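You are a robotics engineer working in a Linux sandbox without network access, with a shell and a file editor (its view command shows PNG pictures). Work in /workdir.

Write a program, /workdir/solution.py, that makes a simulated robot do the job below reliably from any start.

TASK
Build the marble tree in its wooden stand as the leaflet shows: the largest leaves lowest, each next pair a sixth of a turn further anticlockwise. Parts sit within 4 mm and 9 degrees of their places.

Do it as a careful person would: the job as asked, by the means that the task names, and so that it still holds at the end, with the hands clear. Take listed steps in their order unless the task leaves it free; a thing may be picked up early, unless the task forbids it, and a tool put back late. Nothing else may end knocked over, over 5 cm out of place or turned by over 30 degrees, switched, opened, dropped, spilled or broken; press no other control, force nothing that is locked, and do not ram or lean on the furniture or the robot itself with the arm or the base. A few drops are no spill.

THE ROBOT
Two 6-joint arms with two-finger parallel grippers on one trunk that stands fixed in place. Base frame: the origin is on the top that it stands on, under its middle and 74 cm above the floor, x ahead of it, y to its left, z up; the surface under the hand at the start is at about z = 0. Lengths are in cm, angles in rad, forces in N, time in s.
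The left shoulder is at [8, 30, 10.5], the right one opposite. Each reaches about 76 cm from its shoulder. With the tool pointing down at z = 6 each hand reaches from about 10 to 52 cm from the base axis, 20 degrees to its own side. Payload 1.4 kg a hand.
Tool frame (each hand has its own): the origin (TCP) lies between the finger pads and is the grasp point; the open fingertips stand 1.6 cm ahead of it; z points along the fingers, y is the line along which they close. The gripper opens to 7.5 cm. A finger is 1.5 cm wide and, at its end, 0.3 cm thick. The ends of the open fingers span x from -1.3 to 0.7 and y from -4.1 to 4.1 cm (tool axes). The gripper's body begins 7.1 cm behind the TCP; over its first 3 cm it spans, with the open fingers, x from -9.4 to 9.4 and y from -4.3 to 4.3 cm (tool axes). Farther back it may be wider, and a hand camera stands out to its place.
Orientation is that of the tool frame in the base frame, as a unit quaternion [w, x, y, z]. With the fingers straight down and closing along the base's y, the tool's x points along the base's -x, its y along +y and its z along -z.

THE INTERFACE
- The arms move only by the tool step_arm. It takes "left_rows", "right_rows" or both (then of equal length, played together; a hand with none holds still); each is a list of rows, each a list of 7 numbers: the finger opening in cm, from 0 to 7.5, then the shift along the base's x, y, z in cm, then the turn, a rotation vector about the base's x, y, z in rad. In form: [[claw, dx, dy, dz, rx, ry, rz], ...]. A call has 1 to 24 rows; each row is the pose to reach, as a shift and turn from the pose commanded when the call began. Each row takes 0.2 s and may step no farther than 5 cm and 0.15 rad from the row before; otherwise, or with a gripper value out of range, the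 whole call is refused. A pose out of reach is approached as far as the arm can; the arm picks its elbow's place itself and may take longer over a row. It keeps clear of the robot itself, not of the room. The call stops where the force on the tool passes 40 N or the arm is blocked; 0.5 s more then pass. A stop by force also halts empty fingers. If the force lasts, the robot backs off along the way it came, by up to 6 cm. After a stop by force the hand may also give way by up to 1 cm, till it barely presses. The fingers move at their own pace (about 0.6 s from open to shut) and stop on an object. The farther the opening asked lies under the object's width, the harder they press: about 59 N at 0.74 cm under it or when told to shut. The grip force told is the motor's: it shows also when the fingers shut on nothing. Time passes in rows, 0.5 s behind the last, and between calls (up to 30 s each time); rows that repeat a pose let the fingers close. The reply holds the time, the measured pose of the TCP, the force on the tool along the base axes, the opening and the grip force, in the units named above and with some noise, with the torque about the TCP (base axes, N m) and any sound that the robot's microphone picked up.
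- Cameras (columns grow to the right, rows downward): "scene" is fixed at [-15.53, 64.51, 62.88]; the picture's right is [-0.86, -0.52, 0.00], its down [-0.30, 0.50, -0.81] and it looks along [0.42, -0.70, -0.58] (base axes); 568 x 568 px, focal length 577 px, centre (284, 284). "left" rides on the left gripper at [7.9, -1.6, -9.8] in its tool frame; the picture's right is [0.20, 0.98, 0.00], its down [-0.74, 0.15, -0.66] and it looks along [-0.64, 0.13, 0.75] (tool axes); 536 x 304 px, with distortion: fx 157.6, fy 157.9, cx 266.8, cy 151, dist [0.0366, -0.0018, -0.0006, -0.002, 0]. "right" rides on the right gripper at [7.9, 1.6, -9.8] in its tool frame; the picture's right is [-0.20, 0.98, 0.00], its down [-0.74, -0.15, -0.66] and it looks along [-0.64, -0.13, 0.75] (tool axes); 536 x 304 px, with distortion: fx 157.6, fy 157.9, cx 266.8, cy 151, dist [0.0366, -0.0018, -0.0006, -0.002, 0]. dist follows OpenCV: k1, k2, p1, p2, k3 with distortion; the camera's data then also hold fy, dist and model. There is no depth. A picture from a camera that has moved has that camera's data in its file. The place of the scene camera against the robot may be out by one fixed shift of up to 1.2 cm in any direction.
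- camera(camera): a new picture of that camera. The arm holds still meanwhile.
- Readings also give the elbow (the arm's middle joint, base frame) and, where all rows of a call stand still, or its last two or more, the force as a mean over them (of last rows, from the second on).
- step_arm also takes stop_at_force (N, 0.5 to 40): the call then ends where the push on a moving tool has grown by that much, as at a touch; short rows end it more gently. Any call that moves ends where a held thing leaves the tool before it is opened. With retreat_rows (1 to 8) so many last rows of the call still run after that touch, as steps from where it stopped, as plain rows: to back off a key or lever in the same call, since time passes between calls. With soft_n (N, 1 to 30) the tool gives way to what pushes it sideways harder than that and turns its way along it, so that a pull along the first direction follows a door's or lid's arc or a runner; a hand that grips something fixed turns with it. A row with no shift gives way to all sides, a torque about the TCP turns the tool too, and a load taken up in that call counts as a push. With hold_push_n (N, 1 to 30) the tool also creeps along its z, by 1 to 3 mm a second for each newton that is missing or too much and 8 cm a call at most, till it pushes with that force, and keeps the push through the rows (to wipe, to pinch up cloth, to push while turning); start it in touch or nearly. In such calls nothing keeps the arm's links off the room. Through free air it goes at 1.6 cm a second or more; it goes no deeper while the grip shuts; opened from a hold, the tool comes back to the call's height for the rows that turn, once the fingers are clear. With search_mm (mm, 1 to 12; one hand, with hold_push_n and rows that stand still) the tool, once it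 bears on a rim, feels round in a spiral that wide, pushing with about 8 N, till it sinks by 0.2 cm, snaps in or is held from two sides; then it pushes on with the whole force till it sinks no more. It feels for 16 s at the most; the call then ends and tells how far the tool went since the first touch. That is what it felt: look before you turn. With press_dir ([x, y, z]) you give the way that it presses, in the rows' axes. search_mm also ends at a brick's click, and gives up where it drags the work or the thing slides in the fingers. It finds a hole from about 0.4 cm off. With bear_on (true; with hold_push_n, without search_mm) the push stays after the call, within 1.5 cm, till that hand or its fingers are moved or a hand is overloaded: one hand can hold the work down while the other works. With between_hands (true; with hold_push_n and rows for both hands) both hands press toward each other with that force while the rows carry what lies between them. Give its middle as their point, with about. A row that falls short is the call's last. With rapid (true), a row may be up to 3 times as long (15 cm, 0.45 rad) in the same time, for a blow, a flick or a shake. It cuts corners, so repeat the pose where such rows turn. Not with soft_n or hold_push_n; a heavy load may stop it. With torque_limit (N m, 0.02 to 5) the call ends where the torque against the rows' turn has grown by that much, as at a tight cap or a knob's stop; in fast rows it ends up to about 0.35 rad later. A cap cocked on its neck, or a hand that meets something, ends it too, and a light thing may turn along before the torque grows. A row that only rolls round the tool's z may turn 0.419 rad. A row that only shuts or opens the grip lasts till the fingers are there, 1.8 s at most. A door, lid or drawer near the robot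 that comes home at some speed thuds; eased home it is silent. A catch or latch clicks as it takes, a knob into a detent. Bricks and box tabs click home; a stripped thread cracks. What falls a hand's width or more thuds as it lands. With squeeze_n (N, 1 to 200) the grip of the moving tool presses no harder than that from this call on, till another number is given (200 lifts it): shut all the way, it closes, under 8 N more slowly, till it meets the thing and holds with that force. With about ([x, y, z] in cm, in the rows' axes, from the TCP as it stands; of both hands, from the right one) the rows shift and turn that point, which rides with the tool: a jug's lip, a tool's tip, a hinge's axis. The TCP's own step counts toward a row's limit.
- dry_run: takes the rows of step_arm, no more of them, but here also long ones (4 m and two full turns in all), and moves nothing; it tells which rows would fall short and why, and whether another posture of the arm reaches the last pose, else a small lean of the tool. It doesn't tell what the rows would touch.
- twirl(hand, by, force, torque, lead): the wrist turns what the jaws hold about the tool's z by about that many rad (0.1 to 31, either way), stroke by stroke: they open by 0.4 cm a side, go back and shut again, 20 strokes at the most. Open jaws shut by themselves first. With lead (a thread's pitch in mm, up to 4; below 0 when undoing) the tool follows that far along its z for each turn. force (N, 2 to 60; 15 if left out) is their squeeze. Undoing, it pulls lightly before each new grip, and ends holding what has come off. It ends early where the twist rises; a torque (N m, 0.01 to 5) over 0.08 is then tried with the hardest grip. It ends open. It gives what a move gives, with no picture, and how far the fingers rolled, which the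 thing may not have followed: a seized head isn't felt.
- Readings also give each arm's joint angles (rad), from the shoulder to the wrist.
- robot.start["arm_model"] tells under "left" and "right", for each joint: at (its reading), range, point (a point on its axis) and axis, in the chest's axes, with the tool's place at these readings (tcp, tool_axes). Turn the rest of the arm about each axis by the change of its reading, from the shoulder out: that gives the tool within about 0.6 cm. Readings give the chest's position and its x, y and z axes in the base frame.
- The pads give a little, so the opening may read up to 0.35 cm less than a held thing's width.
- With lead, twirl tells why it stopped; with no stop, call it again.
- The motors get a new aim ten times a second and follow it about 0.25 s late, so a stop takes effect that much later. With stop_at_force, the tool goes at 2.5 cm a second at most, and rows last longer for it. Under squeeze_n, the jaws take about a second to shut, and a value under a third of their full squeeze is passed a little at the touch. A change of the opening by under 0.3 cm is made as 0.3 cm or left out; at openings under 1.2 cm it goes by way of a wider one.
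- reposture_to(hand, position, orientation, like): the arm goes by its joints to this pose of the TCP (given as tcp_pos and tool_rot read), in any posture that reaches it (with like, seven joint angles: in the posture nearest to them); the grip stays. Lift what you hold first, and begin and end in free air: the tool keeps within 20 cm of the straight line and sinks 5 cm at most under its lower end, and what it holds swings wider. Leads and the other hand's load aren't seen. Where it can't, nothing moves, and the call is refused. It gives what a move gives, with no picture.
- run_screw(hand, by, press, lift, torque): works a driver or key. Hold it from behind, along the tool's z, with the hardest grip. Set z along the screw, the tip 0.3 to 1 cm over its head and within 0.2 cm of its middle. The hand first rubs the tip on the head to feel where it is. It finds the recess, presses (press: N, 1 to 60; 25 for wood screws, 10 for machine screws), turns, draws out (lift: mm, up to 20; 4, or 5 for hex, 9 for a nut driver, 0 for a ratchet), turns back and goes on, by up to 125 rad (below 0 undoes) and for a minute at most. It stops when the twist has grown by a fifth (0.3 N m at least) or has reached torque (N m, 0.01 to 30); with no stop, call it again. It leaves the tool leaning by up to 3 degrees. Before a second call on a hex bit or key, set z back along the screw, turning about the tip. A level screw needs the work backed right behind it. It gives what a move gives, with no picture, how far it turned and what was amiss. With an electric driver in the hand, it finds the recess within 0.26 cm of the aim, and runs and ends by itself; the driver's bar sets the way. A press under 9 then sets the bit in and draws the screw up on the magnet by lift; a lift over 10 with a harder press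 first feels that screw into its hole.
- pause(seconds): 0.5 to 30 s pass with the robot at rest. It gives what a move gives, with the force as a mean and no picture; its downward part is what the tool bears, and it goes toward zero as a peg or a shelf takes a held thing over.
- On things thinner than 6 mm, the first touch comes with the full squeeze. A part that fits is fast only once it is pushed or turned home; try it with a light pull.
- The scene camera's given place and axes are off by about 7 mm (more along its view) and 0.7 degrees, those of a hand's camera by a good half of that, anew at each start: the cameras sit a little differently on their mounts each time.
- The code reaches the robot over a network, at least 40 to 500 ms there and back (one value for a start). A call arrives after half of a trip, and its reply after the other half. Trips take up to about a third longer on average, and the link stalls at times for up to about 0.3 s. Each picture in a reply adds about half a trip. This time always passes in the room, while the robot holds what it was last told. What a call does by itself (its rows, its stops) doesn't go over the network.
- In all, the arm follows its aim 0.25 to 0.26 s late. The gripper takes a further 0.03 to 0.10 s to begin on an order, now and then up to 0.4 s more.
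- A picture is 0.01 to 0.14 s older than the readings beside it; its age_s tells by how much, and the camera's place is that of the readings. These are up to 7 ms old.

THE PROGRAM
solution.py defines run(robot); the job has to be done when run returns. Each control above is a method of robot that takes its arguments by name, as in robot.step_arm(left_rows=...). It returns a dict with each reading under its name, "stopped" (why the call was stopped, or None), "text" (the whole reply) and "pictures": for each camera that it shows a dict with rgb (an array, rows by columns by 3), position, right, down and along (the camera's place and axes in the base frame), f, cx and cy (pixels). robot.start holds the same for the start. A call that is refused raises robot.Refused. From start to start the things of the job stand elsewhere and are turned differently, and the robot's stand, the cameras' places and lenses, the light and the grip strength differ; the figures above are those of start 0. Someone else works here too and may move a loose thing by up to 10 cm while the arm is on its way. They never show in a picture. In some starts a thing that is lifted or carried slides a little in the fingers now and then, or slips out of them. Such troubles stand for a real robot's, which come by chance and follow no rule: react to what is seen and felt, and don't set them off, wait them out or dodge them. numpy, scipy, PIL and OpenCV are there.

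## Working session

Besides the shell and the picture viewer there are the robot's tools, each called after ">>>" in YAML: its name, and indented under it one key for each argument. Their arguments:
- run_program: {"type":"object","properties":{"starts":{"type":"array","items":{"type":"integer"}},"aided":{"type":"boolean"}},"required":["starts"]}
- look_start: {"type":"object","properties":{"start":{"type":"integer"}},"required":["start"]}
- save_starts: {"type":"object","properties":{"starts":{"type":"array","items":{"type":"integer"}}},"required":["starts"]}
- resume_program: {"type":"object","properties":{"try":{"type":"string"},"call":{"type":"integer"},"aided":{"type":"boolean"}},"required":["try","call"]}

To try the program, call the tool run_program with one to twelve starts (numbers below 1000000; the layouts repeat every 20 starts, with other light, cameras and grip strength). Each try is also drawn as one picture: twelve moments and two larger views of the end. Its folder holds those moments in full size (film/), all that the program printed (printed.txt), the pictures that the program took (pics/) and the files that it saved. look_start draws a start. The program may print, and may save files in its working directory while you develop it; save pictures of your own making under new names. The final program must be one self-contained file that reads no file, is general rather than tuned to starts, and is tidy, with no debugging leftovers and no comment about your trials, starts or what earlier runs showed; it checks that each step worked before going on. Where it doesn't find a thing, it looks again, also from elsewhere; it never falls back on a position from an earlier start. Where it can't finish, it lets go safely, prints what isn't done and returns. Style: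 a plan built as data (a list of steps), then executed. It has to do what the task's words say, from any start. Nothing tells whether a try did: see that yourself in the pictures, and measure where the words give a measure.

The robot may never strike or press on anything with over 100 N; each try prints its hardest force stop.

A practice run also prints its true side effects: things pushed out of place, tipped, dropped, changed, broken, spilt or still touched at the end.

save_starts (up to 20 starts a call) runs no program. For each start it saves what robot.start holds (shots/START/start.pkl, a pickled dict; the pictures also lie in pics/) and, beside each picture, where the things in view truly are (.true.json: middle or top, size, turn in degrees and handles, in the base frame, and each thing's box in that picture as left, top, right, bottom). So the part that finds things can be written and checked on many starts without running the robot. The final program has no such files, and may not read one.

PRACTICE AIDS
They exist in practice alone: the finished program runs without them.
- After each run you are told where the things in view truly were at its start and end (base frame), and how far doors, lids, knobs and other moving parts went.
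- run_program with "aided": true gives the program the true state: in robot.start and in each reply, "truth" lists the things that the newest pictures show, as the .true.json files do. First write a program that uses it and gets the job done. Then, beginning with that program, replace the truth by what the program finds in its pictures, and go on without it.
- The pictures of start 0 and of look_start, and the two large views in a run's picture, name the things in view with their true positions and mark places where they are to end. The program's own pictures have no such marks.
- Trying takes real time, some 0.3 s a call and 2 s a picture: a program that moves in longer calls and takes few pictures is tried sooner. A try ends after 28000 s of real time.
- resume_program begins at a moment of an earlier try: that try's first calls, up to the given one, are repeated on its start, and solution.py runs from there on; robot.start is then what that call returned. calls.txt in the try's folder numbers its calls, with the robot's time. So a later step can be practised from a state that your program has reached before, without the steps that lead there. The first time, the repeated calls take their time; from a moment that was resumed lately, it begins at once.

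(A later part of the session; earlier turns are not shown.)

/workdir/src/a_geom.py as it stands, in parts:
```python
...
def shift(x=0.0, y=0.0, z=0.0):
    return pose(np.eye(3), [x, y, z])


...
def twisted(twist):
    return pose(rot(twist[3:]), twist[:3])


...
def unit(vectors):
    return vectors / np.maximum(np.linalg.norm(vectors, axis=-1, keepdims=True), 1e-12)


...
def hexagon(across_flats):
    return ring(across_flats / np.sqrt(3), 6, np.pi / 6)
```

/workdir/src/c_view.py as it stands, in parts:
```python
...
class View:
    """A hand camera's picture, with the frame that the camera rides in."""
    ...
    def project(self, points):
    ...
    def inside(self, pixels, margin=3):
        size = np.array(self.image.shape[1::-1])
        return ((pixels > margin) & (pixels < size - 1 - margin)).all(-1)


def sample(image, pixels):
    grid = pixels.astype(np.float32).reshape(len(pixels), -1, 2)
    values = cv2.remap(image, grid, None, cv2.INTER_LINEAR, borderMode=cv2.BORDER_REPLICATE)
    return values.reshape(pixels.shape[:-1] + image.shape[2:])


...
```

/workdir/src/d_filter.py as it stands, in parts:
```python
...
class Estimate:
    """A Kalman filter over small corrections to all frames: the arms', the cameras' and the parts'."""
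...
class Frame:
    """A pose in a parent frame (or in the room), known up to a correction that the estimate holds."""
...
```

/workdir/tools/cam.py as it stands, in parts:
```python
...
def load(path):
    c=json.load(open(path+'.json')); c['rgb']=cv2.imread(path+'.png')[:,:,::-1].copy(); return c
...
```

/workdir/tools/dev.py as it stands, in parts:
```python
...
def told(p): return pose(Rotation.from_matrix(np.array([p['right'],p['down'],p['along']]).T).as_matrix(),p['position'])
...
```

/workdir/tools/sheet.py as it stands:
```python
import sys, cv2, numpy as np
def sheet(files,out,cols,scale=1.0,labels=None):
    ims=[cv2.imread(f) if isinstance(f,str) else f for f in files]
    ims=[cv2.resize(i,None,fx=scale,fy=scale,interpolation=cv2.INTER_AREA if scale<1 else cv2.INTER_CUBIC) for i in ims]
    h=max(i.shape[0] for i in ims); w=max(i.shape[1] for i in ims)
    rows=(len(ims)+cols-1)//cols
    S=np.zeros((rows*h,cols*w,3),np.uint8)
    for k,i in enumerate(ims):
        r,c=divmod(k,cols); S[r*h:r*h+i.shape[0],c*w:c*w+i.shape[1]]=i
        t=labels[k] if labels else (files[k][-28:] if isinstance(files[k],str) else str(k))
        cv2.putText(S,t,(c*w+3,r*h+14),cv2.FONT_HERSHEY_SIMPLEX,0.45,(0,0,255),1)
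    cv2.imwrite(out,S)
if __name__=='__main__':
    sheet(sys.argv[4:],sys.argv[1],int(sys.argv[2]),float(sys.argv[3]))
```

View /workdir/start0/pics/000_scene.png

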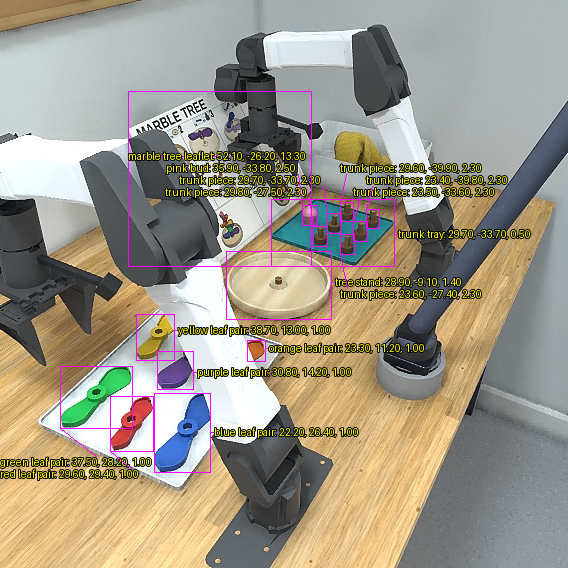

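```bash
cd /workdir; python -c "
import json
for c in ['scene']:
    d=json.load(open('shots/0/pics/000_%s.true.json'%c))
    for t in (d if isinstance(d,list) else d.get('things',d)): print({k:v for k,v in t.items() if k!='box'})
"; ls shots/0 shots/0/pics; python - <<'E'
import pickle
s=pickle.load(open('/workdir/shots/0/start.pkl','rb'))
print(s.keys()); print(s['arm_model']['right'])
E
```

```text
{'name': 'tree stand', 'centre': [28.9, -9.1, 1.4], 'size': [19.0, 19.3, 2.7], 'yaw': -83.0, 'tilt': 0, 'foot_top_z': [0.0, 2.7]}
{'name': 'trunk piece', 'centre': [23.6, -27.4, 2.3], 'size': [2.8, 2.8, 3.7], 'yaw': -86.0, 'tilt': 0, 'foot_top_z': [0.4, 4.1]}
{'name': 'purple leaf pair', 'centre': [30.8, 14.2, 1.0], 'size': [15.4, 4.7, 1.2], 'yaw': -88.0, 'tilt': 0, 'foot_top_z': [0.4, 1.6]}
{'name': 'trunk piece', 'centre': [23.5, -33.6, 2.3], 'size': [2.8, 2.8, 3.7], 'yaw': -105.0, 'tilt': 0, 'foot_top_z': [0.4, 4.1]}
{'name': 'blue leaf pair', 'centre': [22.2, 26.4, 1.0], 'size': [14.2, 4.4, 1.2], 'yaw': -81.0, 'tilt': 0, 'foot_top_z': [0.4, 1.6]}
{'name': 'trunk piece', 'centre': [23.4, -39.8, 2.3], 'size': [2.8, 2.8, 3.7], 'yaw': -69.0, 'tilt': 0, 'foot_top_z': [0.4, 4.1]}
{'name': 'green leaf pair', 'centre': [37.5, 28.2, 1.0], 'size': [13.0, 4.0, 1.2], 'yaw': -90.0, 'tilt': 0, 'foot_top_z': [0.4, 1.6]}
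{'name': 'trunk piece', 'centre': [29.8, -27.5, 2.3], 'size': [2.8, 2.8, 3.7], 'yaw': -82.0, 'tilt': 0, 'foot_top_z': [0.4, 4.1]}
{'name': 'yellow leaf pair', 'centre': [38.7, 13.0, 1.0], 'size': [11.8, 3.6, 1.2], 'yaw': -79.0, 'tilt': 0, 'foot_top_z': [0.4, 1.6]}
{'name': 'trunk piece', 'centre': [29.7, -33.7, 2.3], 'size': [2.8, 2.8, 3.7], 'yaw': -97.0, 'tilt': 0, 'foot_top_z': [0.4, 4.1]}
{'name': 'orange leaf pair', 'centre': [23.3, 11.2, 1.0], 'size': [10.6, 3.2, 1.2], 'yaw': -92.0, 'tilt': 0, 'foot_top_z': [0.4, 1.6]}
{'name': 'trunk piece', 'centre': [29.6, -39.9, 2.3], 'size': [2.8, 2.8, 3.7], 'yaw': -74.0, 'tilt': 0, 'foot_top_z': [0.4, 4.1]}
{'name': 'red leaf pair', 'centre': [29.6, 29.4, 1.0], 'size': [9.4, 2.8, 1.2], 'yaw': -77.0, 'tilt': 0, 'foot_top_z': [0.4, 1.6]}
{'name': 'pink bud', 'centre': [35.9, -33.8, 2.5], 'size': [3.3, 3.3, 4.1], 'yaw': -81.0, 'tilt': 0, 'foot_top_z': [0.4, 4.5]}
{'name': 'marble tree leaflet', 'centre': [52.1, -26.2, 13.3], 'size': [42.0, 19.3, 26.5], 'yaw': -90.0, 'tilt': 0, 'foot_top_z': [0.0, 26.5]}
{'name': 'trunk tray', 'centre': [29.7, -33.7, 0.5], 'size': [20.0, 20.0, 0.9], 'yaw': -91.0, 'tilt': 0, 'foot_top_z': [0.0, 0.9]}
shots/0:
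pics
start.pkl

shots/0/pics:
000_left.json
000_left.png
000_left.true.json
000_right.json
000_right.png
000_right.true.json
000_scene.json
000_scene.png
000_scene.true.json
dict_keys(['stopped', 'text', 'time', 'left_tcp_pos', 'left_tool_rot', 'left_force', 'left_wrist_torque', 'left_grip_width', 'left_gripper_force', 'left_joint angles', 'left_elbow', 'right_tcp_pos', 'right_tool_rot', 'right_force', 'right_wrist_torque', 'right_grip_width', 'right_gripper_force', 'right_joint angles', 'right_elbow', 'chest position', 'chest axes', 'pictures', 'arm_model'])
{'at': [0.00977, 0.44541, 0.0, 1.28683, 1.42524, 1.56224, 0.00646], 'range': [[-2.58309, 3.01942], [-1.53589, 2.05949], [0.0, 0.0], [0.03491, 3.05433], [-1.53589, 1.53589], [0.03491, 3.10669], [-2.05949, 2.05949]], 'point': [[6.0, -30.0, -4.09], [8.0, -29.98, 0.0], [8.0, -29.98, 0.0], [19.37, -29.87, 23.83], [44.52, -29.62, 25.81], [48.35, -29.58, 18.35], [44.35, -29.59, 14.88]], 'axis': [[0.0, 0.0, 1.0], [-0.0098, 1.0, 0.0], [0.0, 0.0, 0.0], [-0.0098, 1.0, 0.0], [-0.0098, 1.0, 0.0], [-0.9998, -0.0098, 0.0158], [-0.0159, 0.0083, -0.9998]], 'slides': [False, False, False, False, False, False, False], 'tcp': [39.74, -29.5, 1.85], 'tool_axes': [[-0.9999, -0.0034, 0.0159], [-0.0033, 1.0, 0.0084], [-0.0159, 0.0083, -0.9998]]}
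```

```bash
cd /workdir; cat > tools/bot2.py <<'E'
import numpy as np, pickle
from scipy.spatial.transform import Rotation as Rot
np.set_printoptions(precision=2,suppress=True,linewidth=200)
DOWN=np.array([[-1.,0,0],[0,1,0],[0,0,-1]])
def Rz(a): return Rot.from_rotvec([0,0,a]).as_matrix()
def Ry(a): return Rot.from_rotvec([0,a,0]).as_matrix()
def Rx(a): return Rot.from_rotvec([a,0,0]).as_matrix()
def q2m(q): return Rot.from_quat([q[1],q[2],q[3],q[0]]).as_matrix()
def wrap(a,p=2*np.pi): return (a+p/2)%p-p/2
D=np.pi/180
class Bot:
    def __init__(s,robot):
        s.r=robot; s.last=robot.start; s.claw={h:s.last[h+'_grip_width'] for h in ('left','right')}; s.log=[]
        s.claw={h:min(7.5,c) for h,c in s.claw.items()}
        s.cmd={h:s.pose(h) for h in ('left','right')}
    def pose(s,h): return np.array(s.last[h+'_tcp_pos']),q2m(s.last[h+'_tool_rot'])
    def path(s,h,P,claw=None,**kw):
        if claw is not None: s.claw[h]=claw
        while P:
            Q,P=P[:24],P[24:]
            pc,Rc=s.cmd[h]
            rows=[[s.claw[h],*map(float,p-pc),*map(float,Rot.from_matrix(R@Rc.T).as_rotvec())] for p,R in Q]
            s.last=s.r.step_arm(**{h+'_rows':rows},**kw); s.cmd[h]=Q[-1]
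            if s.last['stopped']:
                print('STOP',s.last['stopped']); s.cmd[h]=s.pose(h); break
        return s.last
    def line(s,h,p,R=None,v=4.,w=.13,frm=None):
        pc,Rc=frm or s.cmd[h]; R=Rc if R is None else R; p=np.array(p,float)
        dr=Rot.from_matrix(R@Rc.T).as_rotvec()
        n=int(max(1,np.ceil(np.linalg.norm(p-pc)/v-1e-6),np.ceil(np.linalg.norm(dr)/w)))
        return [(pc+(p-pc)*(k+1)/n,Rot.from_rotvec(dr*(k+1)/n).as_matrix()@Rc) for k in range(n)]
    def go(s,h,p,R=None,v=4.,claw=None,hold=0,**kw):
        P=s.line(h,p,R,v); return s.path(h,P+[P[-1]]*hold,claw,**kw)
    def grip(s,h,claw,**kw):
        s.path(h,[s.cmd[h]]*2,claw,**kw); print('grip',s.last[h+'_grip_width'],s.last[h+'_gripper_force'])
    def diag(s,h,p,R,A):
        s.path(h,s.line(h,p+A@[0,1,2.5],R)+[(p+A@np.array(d),R) for d in ([0,1,2.5],[0,.5,2],[0,0,1.5],[0,0,1],[0,0,.5],[0,0,0])])
    def pic(s,c,tag=''):
        r=s.r.camera(camera=c); s.log.append((tag,c,r,s.last)); s.truth=r.get('truth'); return r
    def near(s,name,p):
        T=[t for t in s.truth if name in t['name']]
        return min(T,key=lambda t:np.linalg.norm(np.array(t['centre'])-p))
    def save(s): pickle.dump(s.log,open('log.pkl','wb'))
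def brief(t): return t['name'],t['centre'],t['yaw'],t['tilt'],t['foot_top_z']
E
cat > tools/e2.py <<'E'
def run(robot):
    B=Bot(robot); h='right'; B.truth=robot.start['truth']
    try: test(B,h)
    finally: B.save()
def insert(B,h,name,target,yaw,ztop,R,A,tag,off=(0,0),depth=1.2):
    p=np.r_[target[:2],ztop+5.0]
    B.go(h,p,R)
    for k in range(4):
        B.diag(h,p,R,A); B.pic(h,tag+'hover'); t=B.near(name,B.pose(h)[0]); print('  hover',brief(t),B.pose(h)[0],B.last[h+'_force'])
        e=np.r_[target[:2]+off,ztop+0.4]-np.r_[t['centre'][:2],t['foot_top_z'][0]]
        dy=wrap((yaw-t['yaw'])*D,60*D)
        if np.abs(e[:2]).max()<0.06 and abs(e[2])<.2 and abs(dy)<1.5*D: break
        if k==3: break
        c=np.array(t['centre']); m=B.pose(h)[0]
        p=p+e+(Rz(dy)-np.eye(3))@(m-c); R=Rz(dy)@R
    for k in range(int((depth+.4)/.4)+2):
        B.go(h,B.cmd[h][0]-[0,0,.4]); B.pic(h,tag+'down'); t=B.near(name,B.pose(h)[0]); print('  down',brief(t),B.pose(h)[0],B.cmd[h][0],B.last[h+'_force'])
    B.grip(h,4.5 if 'leaf' in name else 3); B.pic(h,tag+'open'); print('  open',brief(B.near(name,B.pose(h)[0])))
    B.go(h,B.cmd[h][0]+[0,0,5]); B.pic(h,tag+'up'); t=B.near(name,B.pose(h)[0]); print('  up',brief(t),brief(B.near('stand',target)))
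    return t
def test(B,h):
    base=np.array([6,-30,0]); st=B.near('stand',base); S=np.array(st['centre'])
    leaf=B.near('purple',base)
    t=B.near('trunk piece',np.array([30,-27,2])); c=np.array(t['centre']); print(brief(t))
    az=np.arctan2(*(c-base)[1::-1]); az+=wrap((t['yaw']+30)*D-az,60*D); print('az',az/D)
    A=Rz(az); R=A@Ry(-25*D)@DOWN
    p=np.r_[c[:2],2.4+1.75]-A@[.5,0,0]-[0,.5,0]
    B.go(h,p+[0,0,6],R,claw=4); B.pic(h,'above'); B.go(h,p,v=1); B.pic(h,'at'); print(B.pose(h)[0],p,B.last[h+'_force'])
    B.grip(h,0); B.pic(h,'closed'); print(brief(B.near('trunk piece',c)))
    B.go(h,p+[0,0,6]); B.pic(h,'lifted'); t=B.near('trunk piece',c+[0,0,5]); print(brief(t))
    yaw=st['yaw']+90
    az2=np.arctan2(*(S-base)[1::-1]); turn=az2-az; turn+=wrap((yaw-t['yaw'])*D-turn,60*D); print('az2',az2/D,(az+turn)/D)
    t=insert(B,h,'trunk piece',S,yaw,2.7,Rz(turn)@R,Rz(az2),'T1')
    # leaf
    c=np.array(leaf['centre']); az=np.arctan2(*(c-base)[1::-1]); print('az',az/D); az+=np.clip(wrap(leaf['yaw']*D-az,np.pi),-20*D,20*D); print(az/D,brief(leaf))
    B.go('left',[25,45,20])
    A=Rz(az); R=A@Ry(-25*D)@DOWN
    p=np.r_[c[:2],.7+1.75]-A@[.3,0,0]-[0,.5,0]
    B.go(h,B.cmd[h][0]+[0,0,2]); B.go(h,p+[0,0,7],R,claw=5.5); B.pic(h,'above'); B.go(h,p,v=1); B.pic(h,'at'); print(B.pose(h)[0],p,B.last[h+'_force'])
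    B.grip(h,0); B.pic(h,'closed'); print(brief(B.near('purple',c)))
    B.go(h,p+[0,0,9]); B.pic(h,'lifted'); l=B.near('purple',c); print(brief(l))
    turn=az2-az; turn+=wrap((t['yaw']-l['yaw'])*D-turn,60*D); print('az2',az2/D,(az+turn)/D)
    insert(B,h,'purple leaf',np.array(t['centre']),t['yaw'],t['foot_top_z'][1],Rz(turn)@R,Rz(az2),'L1',depth=2.2)
E
cat tools/bot2.py tools/e2.py > solution.py
```

```text
(no output)
```

>>> run_program:
  starts: [0]
  aided: true

```text
start 0: the program ran to its end; ended at 81 s after 68 calls; force stops 0; side effects: none; picture: runs/008_start0/film.png
truly, at the start (base frame, cm): tree stand middle [28.9, -9.1, 1.4], turned -83.0 degrees; trunk piece middle [23.6, -27.4, 2.3], turned -86.0 degrees; purple leaf pair middle [30.8, 14.2, 1.0], turned -88.0 degrees; trunk piece middle [23.5, -33.6, 2.3], turned -105.0 degrees; blue leaf pair middle [22.2, 26.4, 1.0], turned -81.0 degrees; trunk piece middle [23.4, -39.8, 2.3], turned -69.0 degrees; green leaf pair middle [37.5, 28.2, 1.0], turned -90.0 degrees; trunk piece middle [29.8, -27.5, 2.3], turned -82.0 degrees; yellow leaf pair middle [38.7, 13.0, 1.0], turned -79.0 degrees; trunk piece middle [29.7, -33.7, 2.3], turned -97.0 degrees; orange leaf pair middle [23.3, 11.2, 1.0], turned -92.0 degrees; trunk piece middle [29.6, -39.9, 2.3], turned -74.0 degrees; red leaf pair middle [29.6, 29.4, 1.0], turned -77.0 degrees; pink bud middle [35.9, -33.8, 2.5], turned -81.0 degrees; marble tree leaflet middle [52.1, -26.2, 13.3], turned -90.0 degrees; trunk tray middle [29.7, -33.7, 0.5], turned -91.0 degrees
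truly, at the end (base frame, cm): tree stand middle [28.9, -9.1, 1.4], turned -83.0 degrees; trunk piece middle [23.6, -27.4, 2.3], turned -86.0 degrees; purple leaf pair middle [32.5, 15.2, 1.0], turned -146.0 degrees; trunk piece middle [23.5, -33.6, 2.3], turned -105.0 degrees; blue leaf pair middle [22.0, 26.5, 1.0], turned -82.0 degrees; trunk piece middle [23.4, -39.8, 2.3], turned -69.0 degrees; green leaf pair middle [37.3, 28.2, 1.0], turned -91.0 degrees; yellow leaf pair middle [40.0, 12.2, 1.0], turned -97.0 degrees; trunk piece middle [29.7, -33.7, 2.3], turned -97.0 degrees; trunk piece middle [29.6, -39.9, 2.3], turned -74.0 degrees; red leaf pair middle [29.5, 29.5, 1.0], turned -78.0 degrees; pink bud middle [35.9, -33.8, 2.5], turned -81.0 degrees; yellow t-shirt middle [37.4, -60.8, 3.6], its own corners (two of the hem, then the upper outer ends) [[37.0, -52.9, 0.5], [37.8, -60.1, 0.5], [27.6, -65.7, 0.5], [45.1, -55.3, 0.5]], the middle of its top edge [35.1, -69.2, 0.9], 20% lying open; shirt basket middle [36.5, -60.5, 4.5], turned 180.0 degrees; leaf tray middle [30.2, 20.4, 0.5], turned -86.0 degrees; trunk tray middle [29.7, -33.7, 0.5], turned -91.0 degrees
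 13.1]
  down ('trunk piece', [29.1, -9.1, 4.6], -52.0, 1, [2.7, 6.4]) [28.45 -8.15  6.76] [28.3 -8.3  4.5] [-2.4, -1.8, 16.3]
grip 3.0 0.0
  open ('trunk piece', [34.4, -10.9, 2.4], -153.0, 108, [-0.1, 4.8])
  up ('trunk piece', [34.4, -10.9, 2.4], -153.0, 108, [-0.1, 4.8]) ('tree stand', [28.9, -9.1, 1.4], -83.0, 0, [0.0, 2.7])
az 60.70382831173391
80.70382831173391 ('purple leaf pair', [30.8, 14.2, 1.0], -88.0, 0, [0.4, 1.6])
[31.02 13.44  3.28] [30.75 13.4   2.45] [0.5, -0.2, -0.5]
grip 2.97 59.2
('purple leaf pair', [32.3, 13.6, 1.1], -107.0, 3, [0.4, 1.8])
STOP stopped in row 3 (right hand): the held thing left the tool; the commanded pose is now the measured one
('purple leaf pair', [32.5, 15.2, 1.0], -146.0, 0, [0.4, 1.6])
az2 42.38557040340456 13.70382831173391
  hover ('purple leaf pair', [32.5, 15.2, 1.0], -146.0, 0, [0.4, 1.6]) [ 34.31 -10.75  10.06] [0.4, 0.0, 0.9]
  hover ('purple leaf pair', [32.5, 15.2, 1.0], -146.0, 0, [0.4, 1.6]) [ 33.08 -37.03  14.95] [0.6, 0.5, 1.0]
  hover ('purple leaf pair', [32.5, 15.2, 1.0], -146.0, 0, [0.4, 1.6]) [ 28.43 -61.9   21.73] [-0.7, 1.1, -1.4]
  hover ('purple leaf pair', [32.5, 15.2, 1.0], -146.0, 0, [0.4, 1.6]) [ 28.25 -62.19  21.75] [-0.1, 0.2, -0.7]
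  down ('purple leaf pair', [32.5, 15.2, 1.0], -146.0, 0, [0.4, 1.6]) [ 28.08 -61.97  20.99] [ 21.19 -87.84  23.8 ] [2.1, -1.4, 2.5]
  down ('purple leaf pair', [32.5, 15.2, 1.0], -146.0, 0, [0.4, 1.6]) [ 28.06 -61.97  20.37] [ 21.19 -87.84  23.4 ] [-0.7, -2.4, 0.1]
  down ('purple leaf pair', [32.5, 15.2, 1.0], -146.0, 0, [0.4, 1.6]) [ 28.02 -61.92  19.96] [ 21.19 -87.84  23.  ] [1.8, -1.3, 1.2]
  down ('purple leaf pair', [32.5, 15.2, 1.0], -146.0, 0, [0.4, 1.6]) [ 28.04 -62.    19.59] [ 21.19 -87.84  22.6 ] [1.1, -1.7, 1.6]
  down ('purple leaf pair', [32.5, 15.2, 1.0], -146.0, 0, [0.4, 1.6]) [ 28.03 -61.99  19.16] [ 21.19 -87.84  22.2 ] [1.3, -1.8, -0.1]
  down ('purple leaf pair', [32.5, 15.2, 1.0], -146.0, 0, [0.4, 1.6]) [ 27.98 -61.93  18.81] [ 21.19 -87.84  21.8 ] [1.2, -1.6, 1.1]
  down ('purple leaf pair', [32.5, 15.2, 1.0], -146.0, 0, [0.4, 1.6]) [ 28.03 -61.84  18.44] [ 21.19 -87.84  21.4 ] [0.2, -3.1, 1.5]
  down ('purple leaf pair', [32.5, 15.2, 1.0], -146.0, 0, [0.4, 1.6]) [ 27.98 -61.92  18.02] [ 21.19 -87.84  21.  ] [-0.1, -0.6, 0.4]
grip 4.54 0.2
  open ('purple leaf pair', [32.5, 15.2, 1.0], -146.0, 0, [0.4, 1.6])
  up ('purple leaf pair', [32.5, 15.2, 1.0], -146.0, 0, [0.4, 1.6]) ('tree stand', [28.9, -9.1, 1.4], -83.0, 0, [0.0, 2.7])
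```

```bash
cd /workdir; head -30 runs/008_start0/printed.txt; ls runs/008_start0/pics | head -50
```

```text
('trunk piece', [29.8, -27.5, 2.3], -82.0, 0, [0.4, 4.1])
az 7.999999999999992
[ 29.35 -28.08   4.56] [ 29.3  -28.07   4.15] [0.2, -0.2, 0.9]
grip 1.11 58.9
('trunk piece', [29.9, -28.2, 2.3], -86.0, 0, [0.4, 4.1])
('trunk piece', [29.4, -28.2, 7.3], -86.0, 1, [5.4, 9.2])
az2 42.38557040340456 41.0
  hover ('trunk piece', [29.5, -9.9, 5.8], -53.0, 0, [3.9, 7.6]) [28.9  -8.96  8.17] [0.6, 0.6, -0.1]
  hover ('trunk piece', [28.9, -9.1, 5.0], -52.0, 0, [3.1, 6.9]) [28.34 -8.17  7.31] [0.1, -0.1, 0.6]
  down ('trunk piece', [29.0, -9.2, 4.6], -53.0, 0, [2.7, 6.4]) [28.37 -8.2   6.9 ] [28.3 -8.3  6.5] [-0.3, -0.5, 0.8]
  down ('trunk piece', [29.1, -9.1, 4.6], -53.0, 0, [2.7, 6.4]) [28.45 -8.11  6.84] [28.3 -8.3  6.1] [-0.3, -0.1, 4.8]
  down ('trunk piece', [29.1, -9.1, 4.6], -53.0, 0, [2.7, 6.4]) [28.44 -8.1   6.84] [28.3 -8.3  5.7] [-0.9, -0.9, 8.2]
  down ('trunk piece', [29.1, -9.1, 4.6], -52.0, 0, [2.7, 6.4]) [28.45 -8.11  6.81] [28.3 -8.3  5.3] [-2.2, -1.3, 10.6]
  down ('trunk piece', [29.1, -9.1, 4.6], -52.0, 1, [2.7, 6.4]) [28.42 -8.09  6.79] [28.3 -8.3  4.9] [-2.5, -2.1, 13.1]
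  down ('trunk piece', [29.1, -9.1, 4.6], -52.0, 1, [2.7, 6.4]) [28.45 -8.15  6.76] [28.3 -8.3  4.5] [-2.4, -1.8, 16.3]
grip 3.0 0.0
  open ('trunk piece', [34.4, -10.9, 2.4], -153.0, 108, [-0.1, 4.8])
  up ('trunk piece', [34.4, -10.9, 2.4], -153.0, 108, [-0.1, 4.8]) ('tree stand', [28.9, -9.1, 1.4], -83.0, 0, [0.0, 2.7])
az 60.70382831173391
80.70382831173391 ('purple leaf pair', [30.8, 14.2, 1.0], -88.0, 0, [0.4, 1.6])
[31.02 13.44  3.28] [30.75 13.4   2.45] [0.5, -0.2, -0.5]
grip 2.97 59.2
('purple leaf pair', [32.3, 13.6, 1.1], -107.0, 3, [0.4, 1.8])
STOP stopped in row 3 (right hand): the held thing left the tool; the commanded pose is now the measured one
('purple leaf pair', [32.5, 15.2, 1.0], -146.0, 0, [0.4, 1.6])
az2 42.38557040340456 13.70382831173391
  hover ('purple leaf pair', [32.5, 15.2, 1.0], -146.0, 0, [0.4, 1.6]) [ 34.31 -10.75  10.06] [0.4, 0.0, 0.9]
  hover ('purple leaf pair', [32.5, 15.2, 1.0], -146.0, 0, [0.4, 1.6]) [ 33.08 -37.03  14.95] [0.6, 0.5, 1.0]
  hover ('purple leaf pair', [32.5, 15.2, 1.0], -146.0, 0, [0.4, 1.6]) [ 28.43 -61.9   21.73] [-0.7, 1.1, -1.4]
  hover ('purple leaf pair', [32.5, 15.2, 1.0], -146.0, 0, [0.4, 1.6]) [ 28.25 -62.19  21.75] [-0.1, 0.2, -0.7]
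000_left.json
000_left.png
000_right.json
000_right.png
000_scene.json
000_scene.png
002_right.json
002_right.png
004_right.json
004_right.png
007_right.json
007_right.png
009_right.json
009_right.png
013_right.json
013_right.png
015_right.json
015_right.png
017_right.json
017_right.png
020_right.json
020_right.png
022_right.json
022_right.png
025_right.json
025_right.png
027_right.json
027_right.png
029_right.json
029_right.png
032_right.json
032_right.png
034_right.json
034_right.png
039_right.json
039_right.png
042_right.json
042_right.png
044_right.json
044_right.png
046_right.json
046_right.png
050_right.json
050_right.png
053_right.json
053_right.png
055_right.json
055_right.png
057_right.json
057_right.png
```

```bash
cd /workdir; python - <<'E'
import sys; sys.path.insert(0,'tools')
from sheet import *
P='runs/008_start0/pics/%03d_right.png'
ims=[cv2.imread(P%i)[40:220,170:370] for i in (4,7,13,15,17,29,39,42,44)]
sheet(ims,'view/a.png',3,2.0)
E
```

```text
(no output)
```

View /workdir/view/a.png

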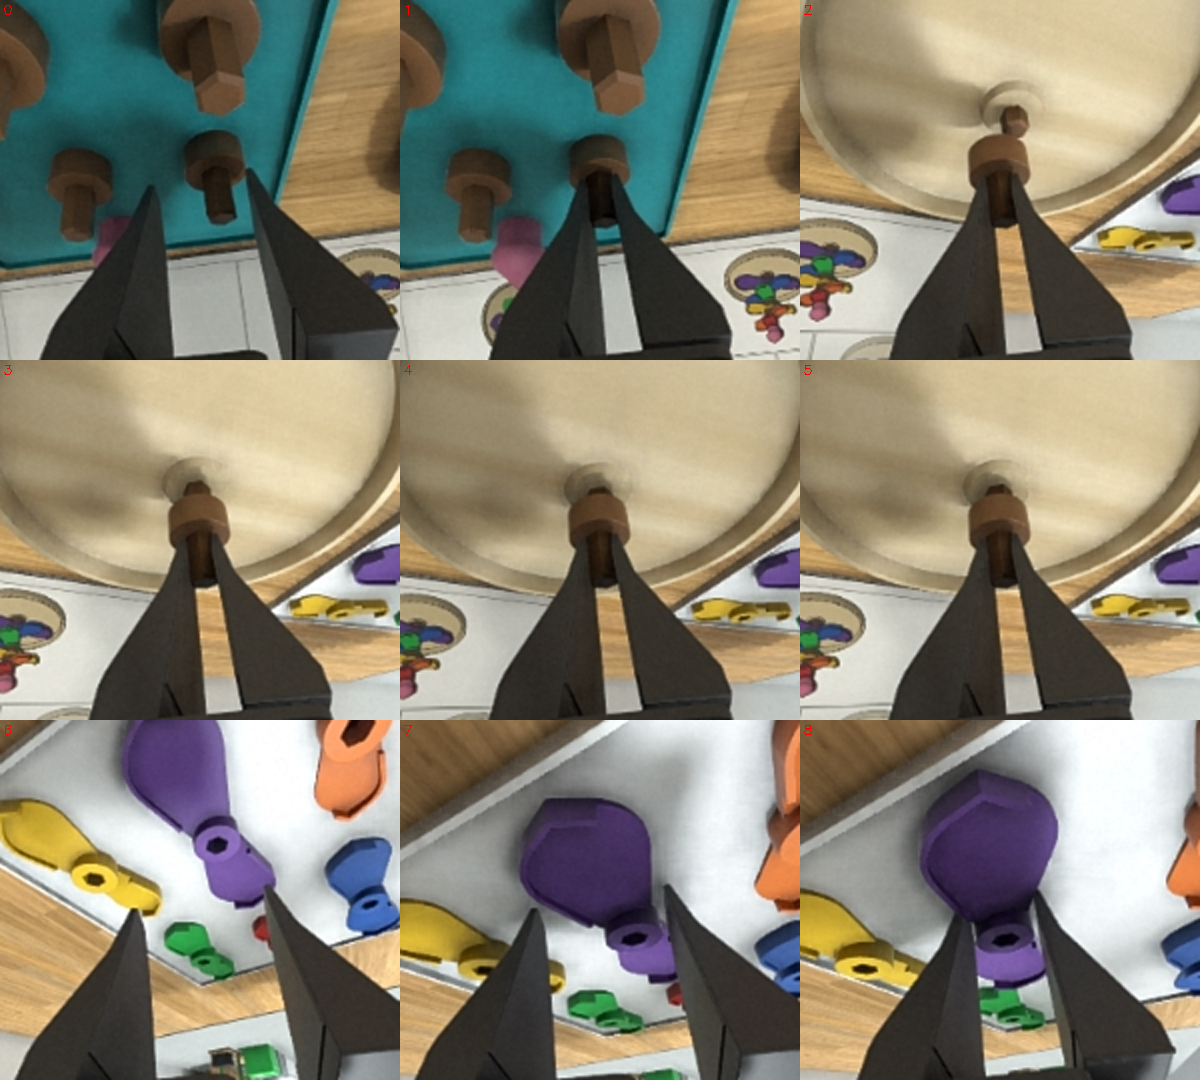

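```bash
cd /workdir; cat > /tmp/v.py <<'E'
from dev import *
L=pickle.load(open('runs/006_start12/log.pkl','rb'))
ims=[]
for i in range(33,40):
    tag,c,r,last=L[i]; p=r['pictures'][c]
    t=[t for t in r['truth'] if 'stand' in t['name']][0]
    print(i,tag,c,p['position'],t)
    ims.append(p['rgb'][:,:,::-1].copy())
sheet(ims[:6],'view/a.png',2,1.0)
E
PYTHONPATH=tools python /tmp/v.py
```

```text
Traceback (most recent call last):
  File "/tmp/v.py", line 1, in <module>
    from dev import *
  File "/workdir/tools/dev.py", line 3, in <module>
    from sheet import sheet
  File "/workdir/tools/sheet.py", line 1, in <module>
    import sys, cv2, numpy as np
ModuleNotFoundError: No module named 'cv2'
```

View /workdir/view/a.png

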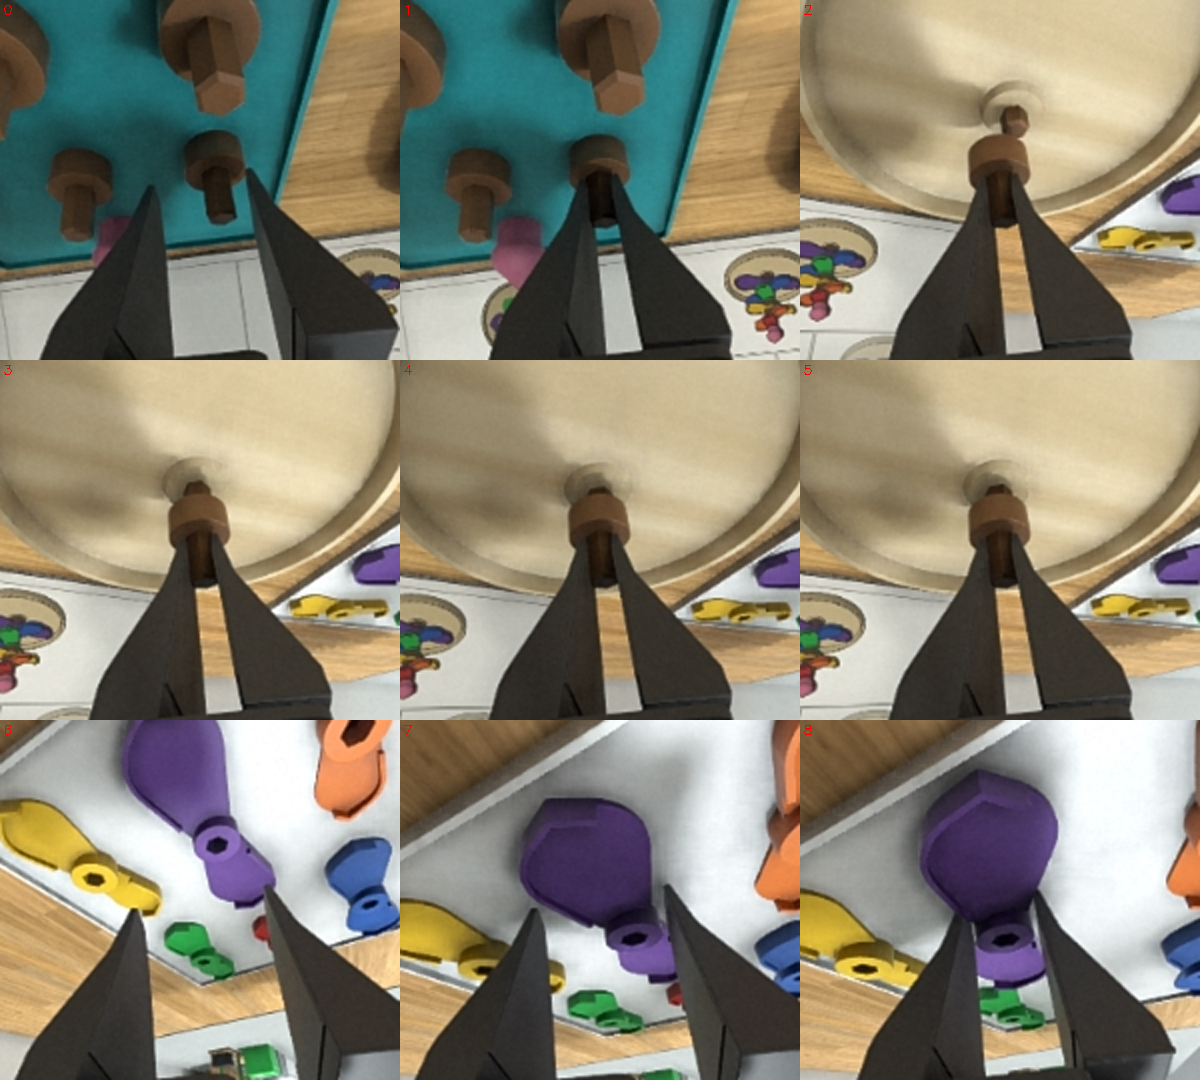

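```bash
cd /workdir; cp /tmp/v.py tools/v.py; python tools/v.py
```

```text
33 stand right [ 19.69 -18.8   18.73] {'name': 'tree stand', 'centre': [32.0, -9.6, 1.4], 'size': [19.0, 19.3, 2.7], 'yaw': -179.0, 'tilt': 0, 'foot_top_z': [0.0, 2.7]}
34 stand right [ 24.81 -13.66  19.96] {'name': 'tree stand', 'centre': [32.0, -9.6, 1.4], 'size': [19.0, 19.3, 2.7], 'yaw': -179.0, 'tilt': 0, 'foot_top_z': [0.0, 2.7]}
35 stand right [ 27.84 -11.02  15.1 ] {'name': 'tree stand', 'centre': [32.0, -9.6, 1.4], 'size': [19.0, 19.3, 2.7], 'yaw': -179.0, 'tilt': 0, 'foot_top_z': [0.0, 2.7]}
36 stand right [ 22.41 -15.3   10.93] {'name': 'tree stand', 'centre': [32.0, -9.6, 1.4], 'size': [19.0, 19.3, 2.7], 'yaw': -179.0, 'tilt': 0, 'foot_top_z': [0.0, 2.7]}
37 stand right [ 20.38 -10.55   8.07] {'name': 'tree stand', 'centre': [32.0, -9.6, 1.4], 'size': [19.0, 19.3, 2.7], 'yaw': -179.0, 'tilt': 0, 'foot_top_z': [0.0, 2.7]}
38 stand right [ 28.03 -20.69   7.88] {'name': 'tree stand', 'centre': [32.0, -9.6, 1.4], 'size': [19.0, 19.3, 2.7], 'yaw': -179.0, 'tilt': 0, 'foot_top_z': [0.0, 2.7]}
39 stand right [ 22.56 -16.09  21.33] {'name': 'tree stand', 'centre': [32.0, -9.6, 1.4], 'size': [19.0, 19.3, 2.7], 'yaw': -179.0, 'tilt': 0, 'foot_top_z': [0.0, 2.7]}
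```

View /workdir/view/a.png

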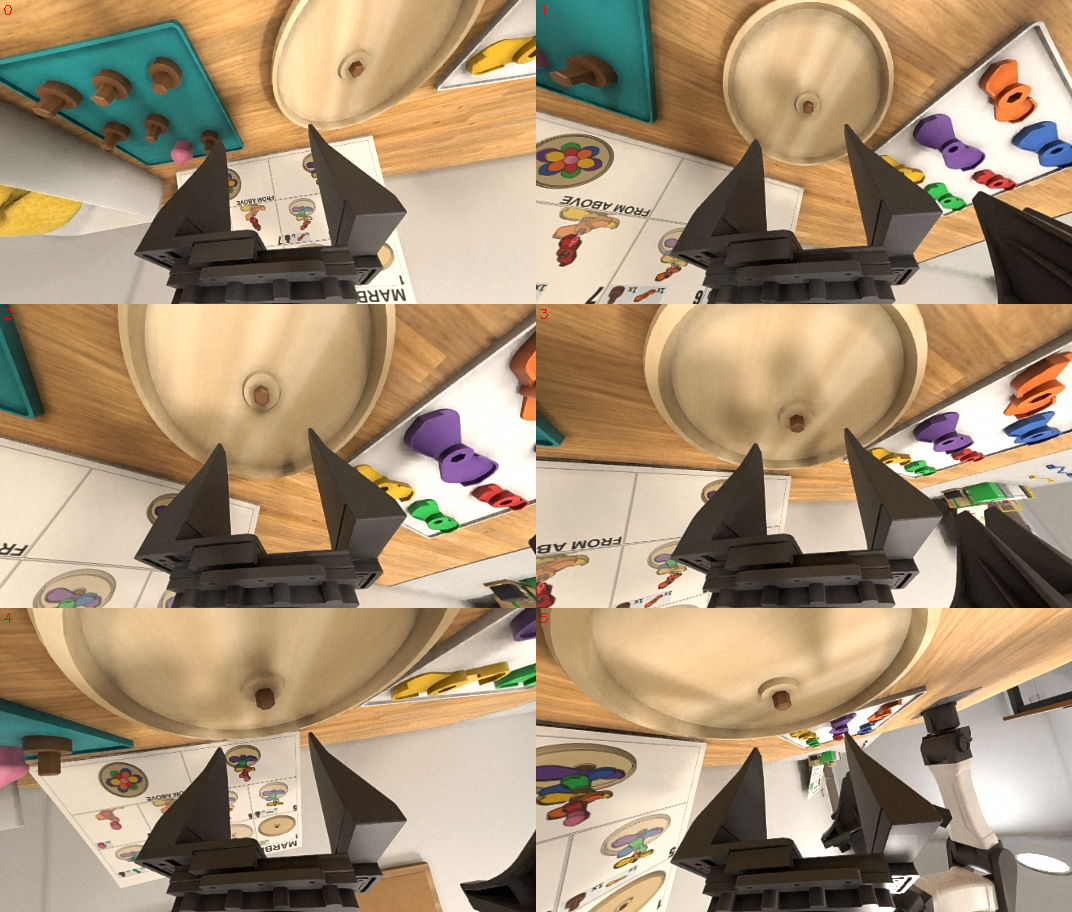

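```bash
cd /workdir; cat > tools/fitstand.py <<'E'
from dev import *
from scipy.optimize import least_squares
L=pickle.load(open('runs/006_start12/log.pkl','rb'))
C=np.array([32,-9.6,0])
views=[]
for i in (33,34,35,36,37,38,39):
    tag,c,r,last=L[i]; p=r['pictures'][c]
    E=Estimate(); cam=Frame(E,None,told(p),np.ones(6)); v=View(p,cam); v.image=cv2.GaussianBlur(p['rgb'].astype(np.float32),(0,0),.6); v.base=cam.base.copy(); views.append(v)
    D=pose(rot(np.array([3,1,-2.3])*DEG),[0,0,0]); tcp=np.array(last[c+'_tcp_pos'])
    v.base=shift(*(tcp+[0,.7,-.3]))@D@shift(*-tcp)@v.base
names=['Rout','Rin','Rfl','zrim','zfl','rb','zb','yaw']
x0=np.array([9.57,8.95,8.95,1.6,0.5,1.6,1.2,0.]); 
def model(s,eye):
    Rout,Rin,Rfl,zrim,zfl,rb,zb,yaw=s
    a=np.arange(90)*4*DEG; u=np.c_[np.cos(a),np.sin(a),0*a]; t=np.c_[-np.sin(a),np.cos(a),0*a]
    P=[];T=[];V=[]
    e=eye-C
    for r,z,vis,st in ((Rout,zrim,None,1),(Rin,zrim,None,1),(Rfl,zfl,u@e<Rfl-3,1),(Rout,0,u@e>Rout+1,1),(rb,zb,u@e>-0.8*np.linalg.norm(e[:2]),3),(rb,zfl,u@e>3,3)):
        P.append((C+r*u+[0,0,z])[::st]);T.append(t[::st]);V.append((np.ones(90,bool) if vis is None else vis)[::st])
    h=np.c_[hexagon(1.0),np.full(6,2.7)]@rot(UP*yaw).T
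    for k in range(6):
        for f in (.3,.5,.7):
            P.append([C+h[k]*(1-f)+h[k-1]*f]);T.append([unit(h[k]-h[k-1])]);V.append([True])
    return np.vstack(P),np.vstack(T),np.concatenate(V)
def setv(x):
    for k,v in enumerate(views): v.camera.base=v.base@twisted(x[8+6*k:14+6*k])
x=np.r_[x0,np.zeros(6*len(views))]
setv(x)
# coarse: put the peg top on the brown blob
for v in views:
    q=v.project((C+[0,0,2.3])[None])[0]; g=v.image.sum(2); y0,xx=int(q[1])-25,int(q[0])-25
    w=cv2.GaussianBlur(g,(0,0),3)[y0:y0+50,xx:xx+50]; j=np.unravel_index(w.argmin(),w.shape); v.blob=np.array([xx+j[1],y0+j[0]]); print(q,v.blob)
def solve(x,corr,free,blobw=0):
    def res(z):
        y=x.copy(); y[free]=z; setv(y); out=[]
        for v,(idx,tg,n,w) in zip(views,corr):
            P,T,V=model(y[:8],v.base[:3,3]); out.append((((v.project(P[idx])-tg)*n).sum(1))*w)
            out.append((v.project((C+[0,0,2.3])[None])[0]-v.blob)*blobw)
        out.append(y[8:]/np.tile([.3,.3,.3,.03,.03,.03],len(views))); out.append([(y[0]-9.57)*1000])
        return np.concatenate(out)
    r=least_squares(res,x[free],loss='soft_l1',f_scale=.7,max_nfev=8); y=x.copy(); y[free]=r.x; setv(y); return y,np.median(np.abs(r.fun))
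def corr(x,reach,only=None):
    out=[]
    for v in views:
        P,T,V=model(x[:8],v.base[:3,3]); q=v.project(P); n=unit(v.project(P+.01*T)-q)[:,::-1]*[1,-1]
        st=np.arange(-reach-1,reach+1.01,.25); px=q[:,None]+st[:,None]*n[:,None]
        pr=sum(sample(v.image,px+k*n[:,None,::-1]*[1,-1]) for k in (-1,0,1))/3; g=np.linalg.norm(pr[:,4:]-pr[:,:-4],axis=2); s=st[2:-2]
        b=(np.sqrt(g)*np.exp(-(s/reach)**2)*((g>=np.roll(g,1,1))&(g>=np.roll(g,-1,1)))).argmax(1); gm=g[np.arange(len(g)),b]
        ok=V&v.inside(q)&(pr.sum(2).min(1)>150)&(gm>3)
        if only is not None: ok&=np.arange(len(ok))<only
        out.append((np.flatnonzero(ok),(q+s[b][:,None]*n)[ok],n[ok],np.minimum(gm[ok]/10,1)))
    return out
allp=np.arange(len(x))
x,_=solve(x,corr(x,3,0),allp[8:],3)
for reach,only,free,bw in ((12,90,allp[8:],2),(8,90,np.r_[3,allp[8:]],2),(5,180,np.r_[1,3,allp[8:]],2),(5,360,np.r_[1,2,3,4,allp[8:]],1),(4,420,np.r_[1:7,allp[8:]],1),(3,None,allp,0),(2,None,allp,0),(2,None,allp,0)):
    x,m=solve(x,corr(x,reach,only),free,bw); print(dict(zip(names,x[:8].round(2).tolist())),round(m,2))
ims=[]
for v in views[:6]:
    P,T,V=model(x[:8],v.base[:3,3]); c=v.project(C[None]+[0,0,1.5])[0]; z=2; x0_,y0=int(c[0]-140),0
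    im=cv2.warpAffine(v.image.astype(np.uint8)[:,:,::-1],np.array([[z,0,-x0_*z],[0,z,0]],float),(560,360),flags=cv2.INTER_CUBIC)
    for q in v.project(P[V]): cv2.circle(im,tuple(np.round((q-[x0_,0])*z).astype(int)),1,(255,0,0),-1)
    ims.append(im)
sheet(ims,'view/a.png',2)
E
python tools/fitstand.py
```

```text
[348.11  68.53] [354  67]
[261.38 102.03] [271 106]
[245.58  85.12] [259  87]
[249.94 115.31] [260 115]
[246.76  90.98] [264  85]
[245.97  87.39] [242  89]
[246.64  35.73] [256  44]
{'Rout': 9.57, 'Rin': 8.95, 'Rfl': 8.95, 'zrim': 1.6, 'zfl': 0.5, 'rb': 1.6, 'zb': 1.2, 'yaw': 0.0} 0.79
{'Rout': 9.57, 'Rin': 8.95, 'Rfl': 8.95, 'zrim': 2.13, 'zfl': 0.5, 'rb': 1.6, 'zb': 1.2, 'yaw': 0.0} 0.59
{'Rout': 9.57, 'Rin': 9.08, 'Rfl': 8.95, 'zrim': 2.13, 'zfl': 0.5, 'rb': 1.6, 'zb': 1.2, 'yaw': 0.0} 0.51
{'Rout': 9.57, 'Rin': 9.13, 'Rfl': 8.88, 'zrim': 2.09, 'zfl': 0.65, 'rb': 1.6, 'zb': 1.2, 'yaw': 0.0} 0.65
{'Rout': 9.57, 'Rin': 9.13, 'Rfl': 8.84, 'zrim': 2.15, 'zfl': 0.82, 'rb': 1.58, 'zb': 1.31, 'yaw': 0.0} 0.5
{'Rout': 9.57, 'Rin': 9.11, 'Rfl': 8.79, 'zrim': 2.18, 'zfl': 0.95, 'rb': 1.58, 'zb': 1.4, 'yaw': -0.02} 0.4
{'Rout': 9.57, 'Rin': 9.11, 'Rfl': 8.76, 'zrim': 2.2, 'zfl': 1.03, 'rb': 1.58, 'zb': 1.42, 'yaw': -0.03} 0.39
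{'Rout': 9.57, 'Rin': 9.11, 'Rfl': 8.74, 'zrim': 2.23, 'zfl': 1.09, 'rb': 1.58, 'zb': 1.46, 'yaw': -0.03} 0.34
```

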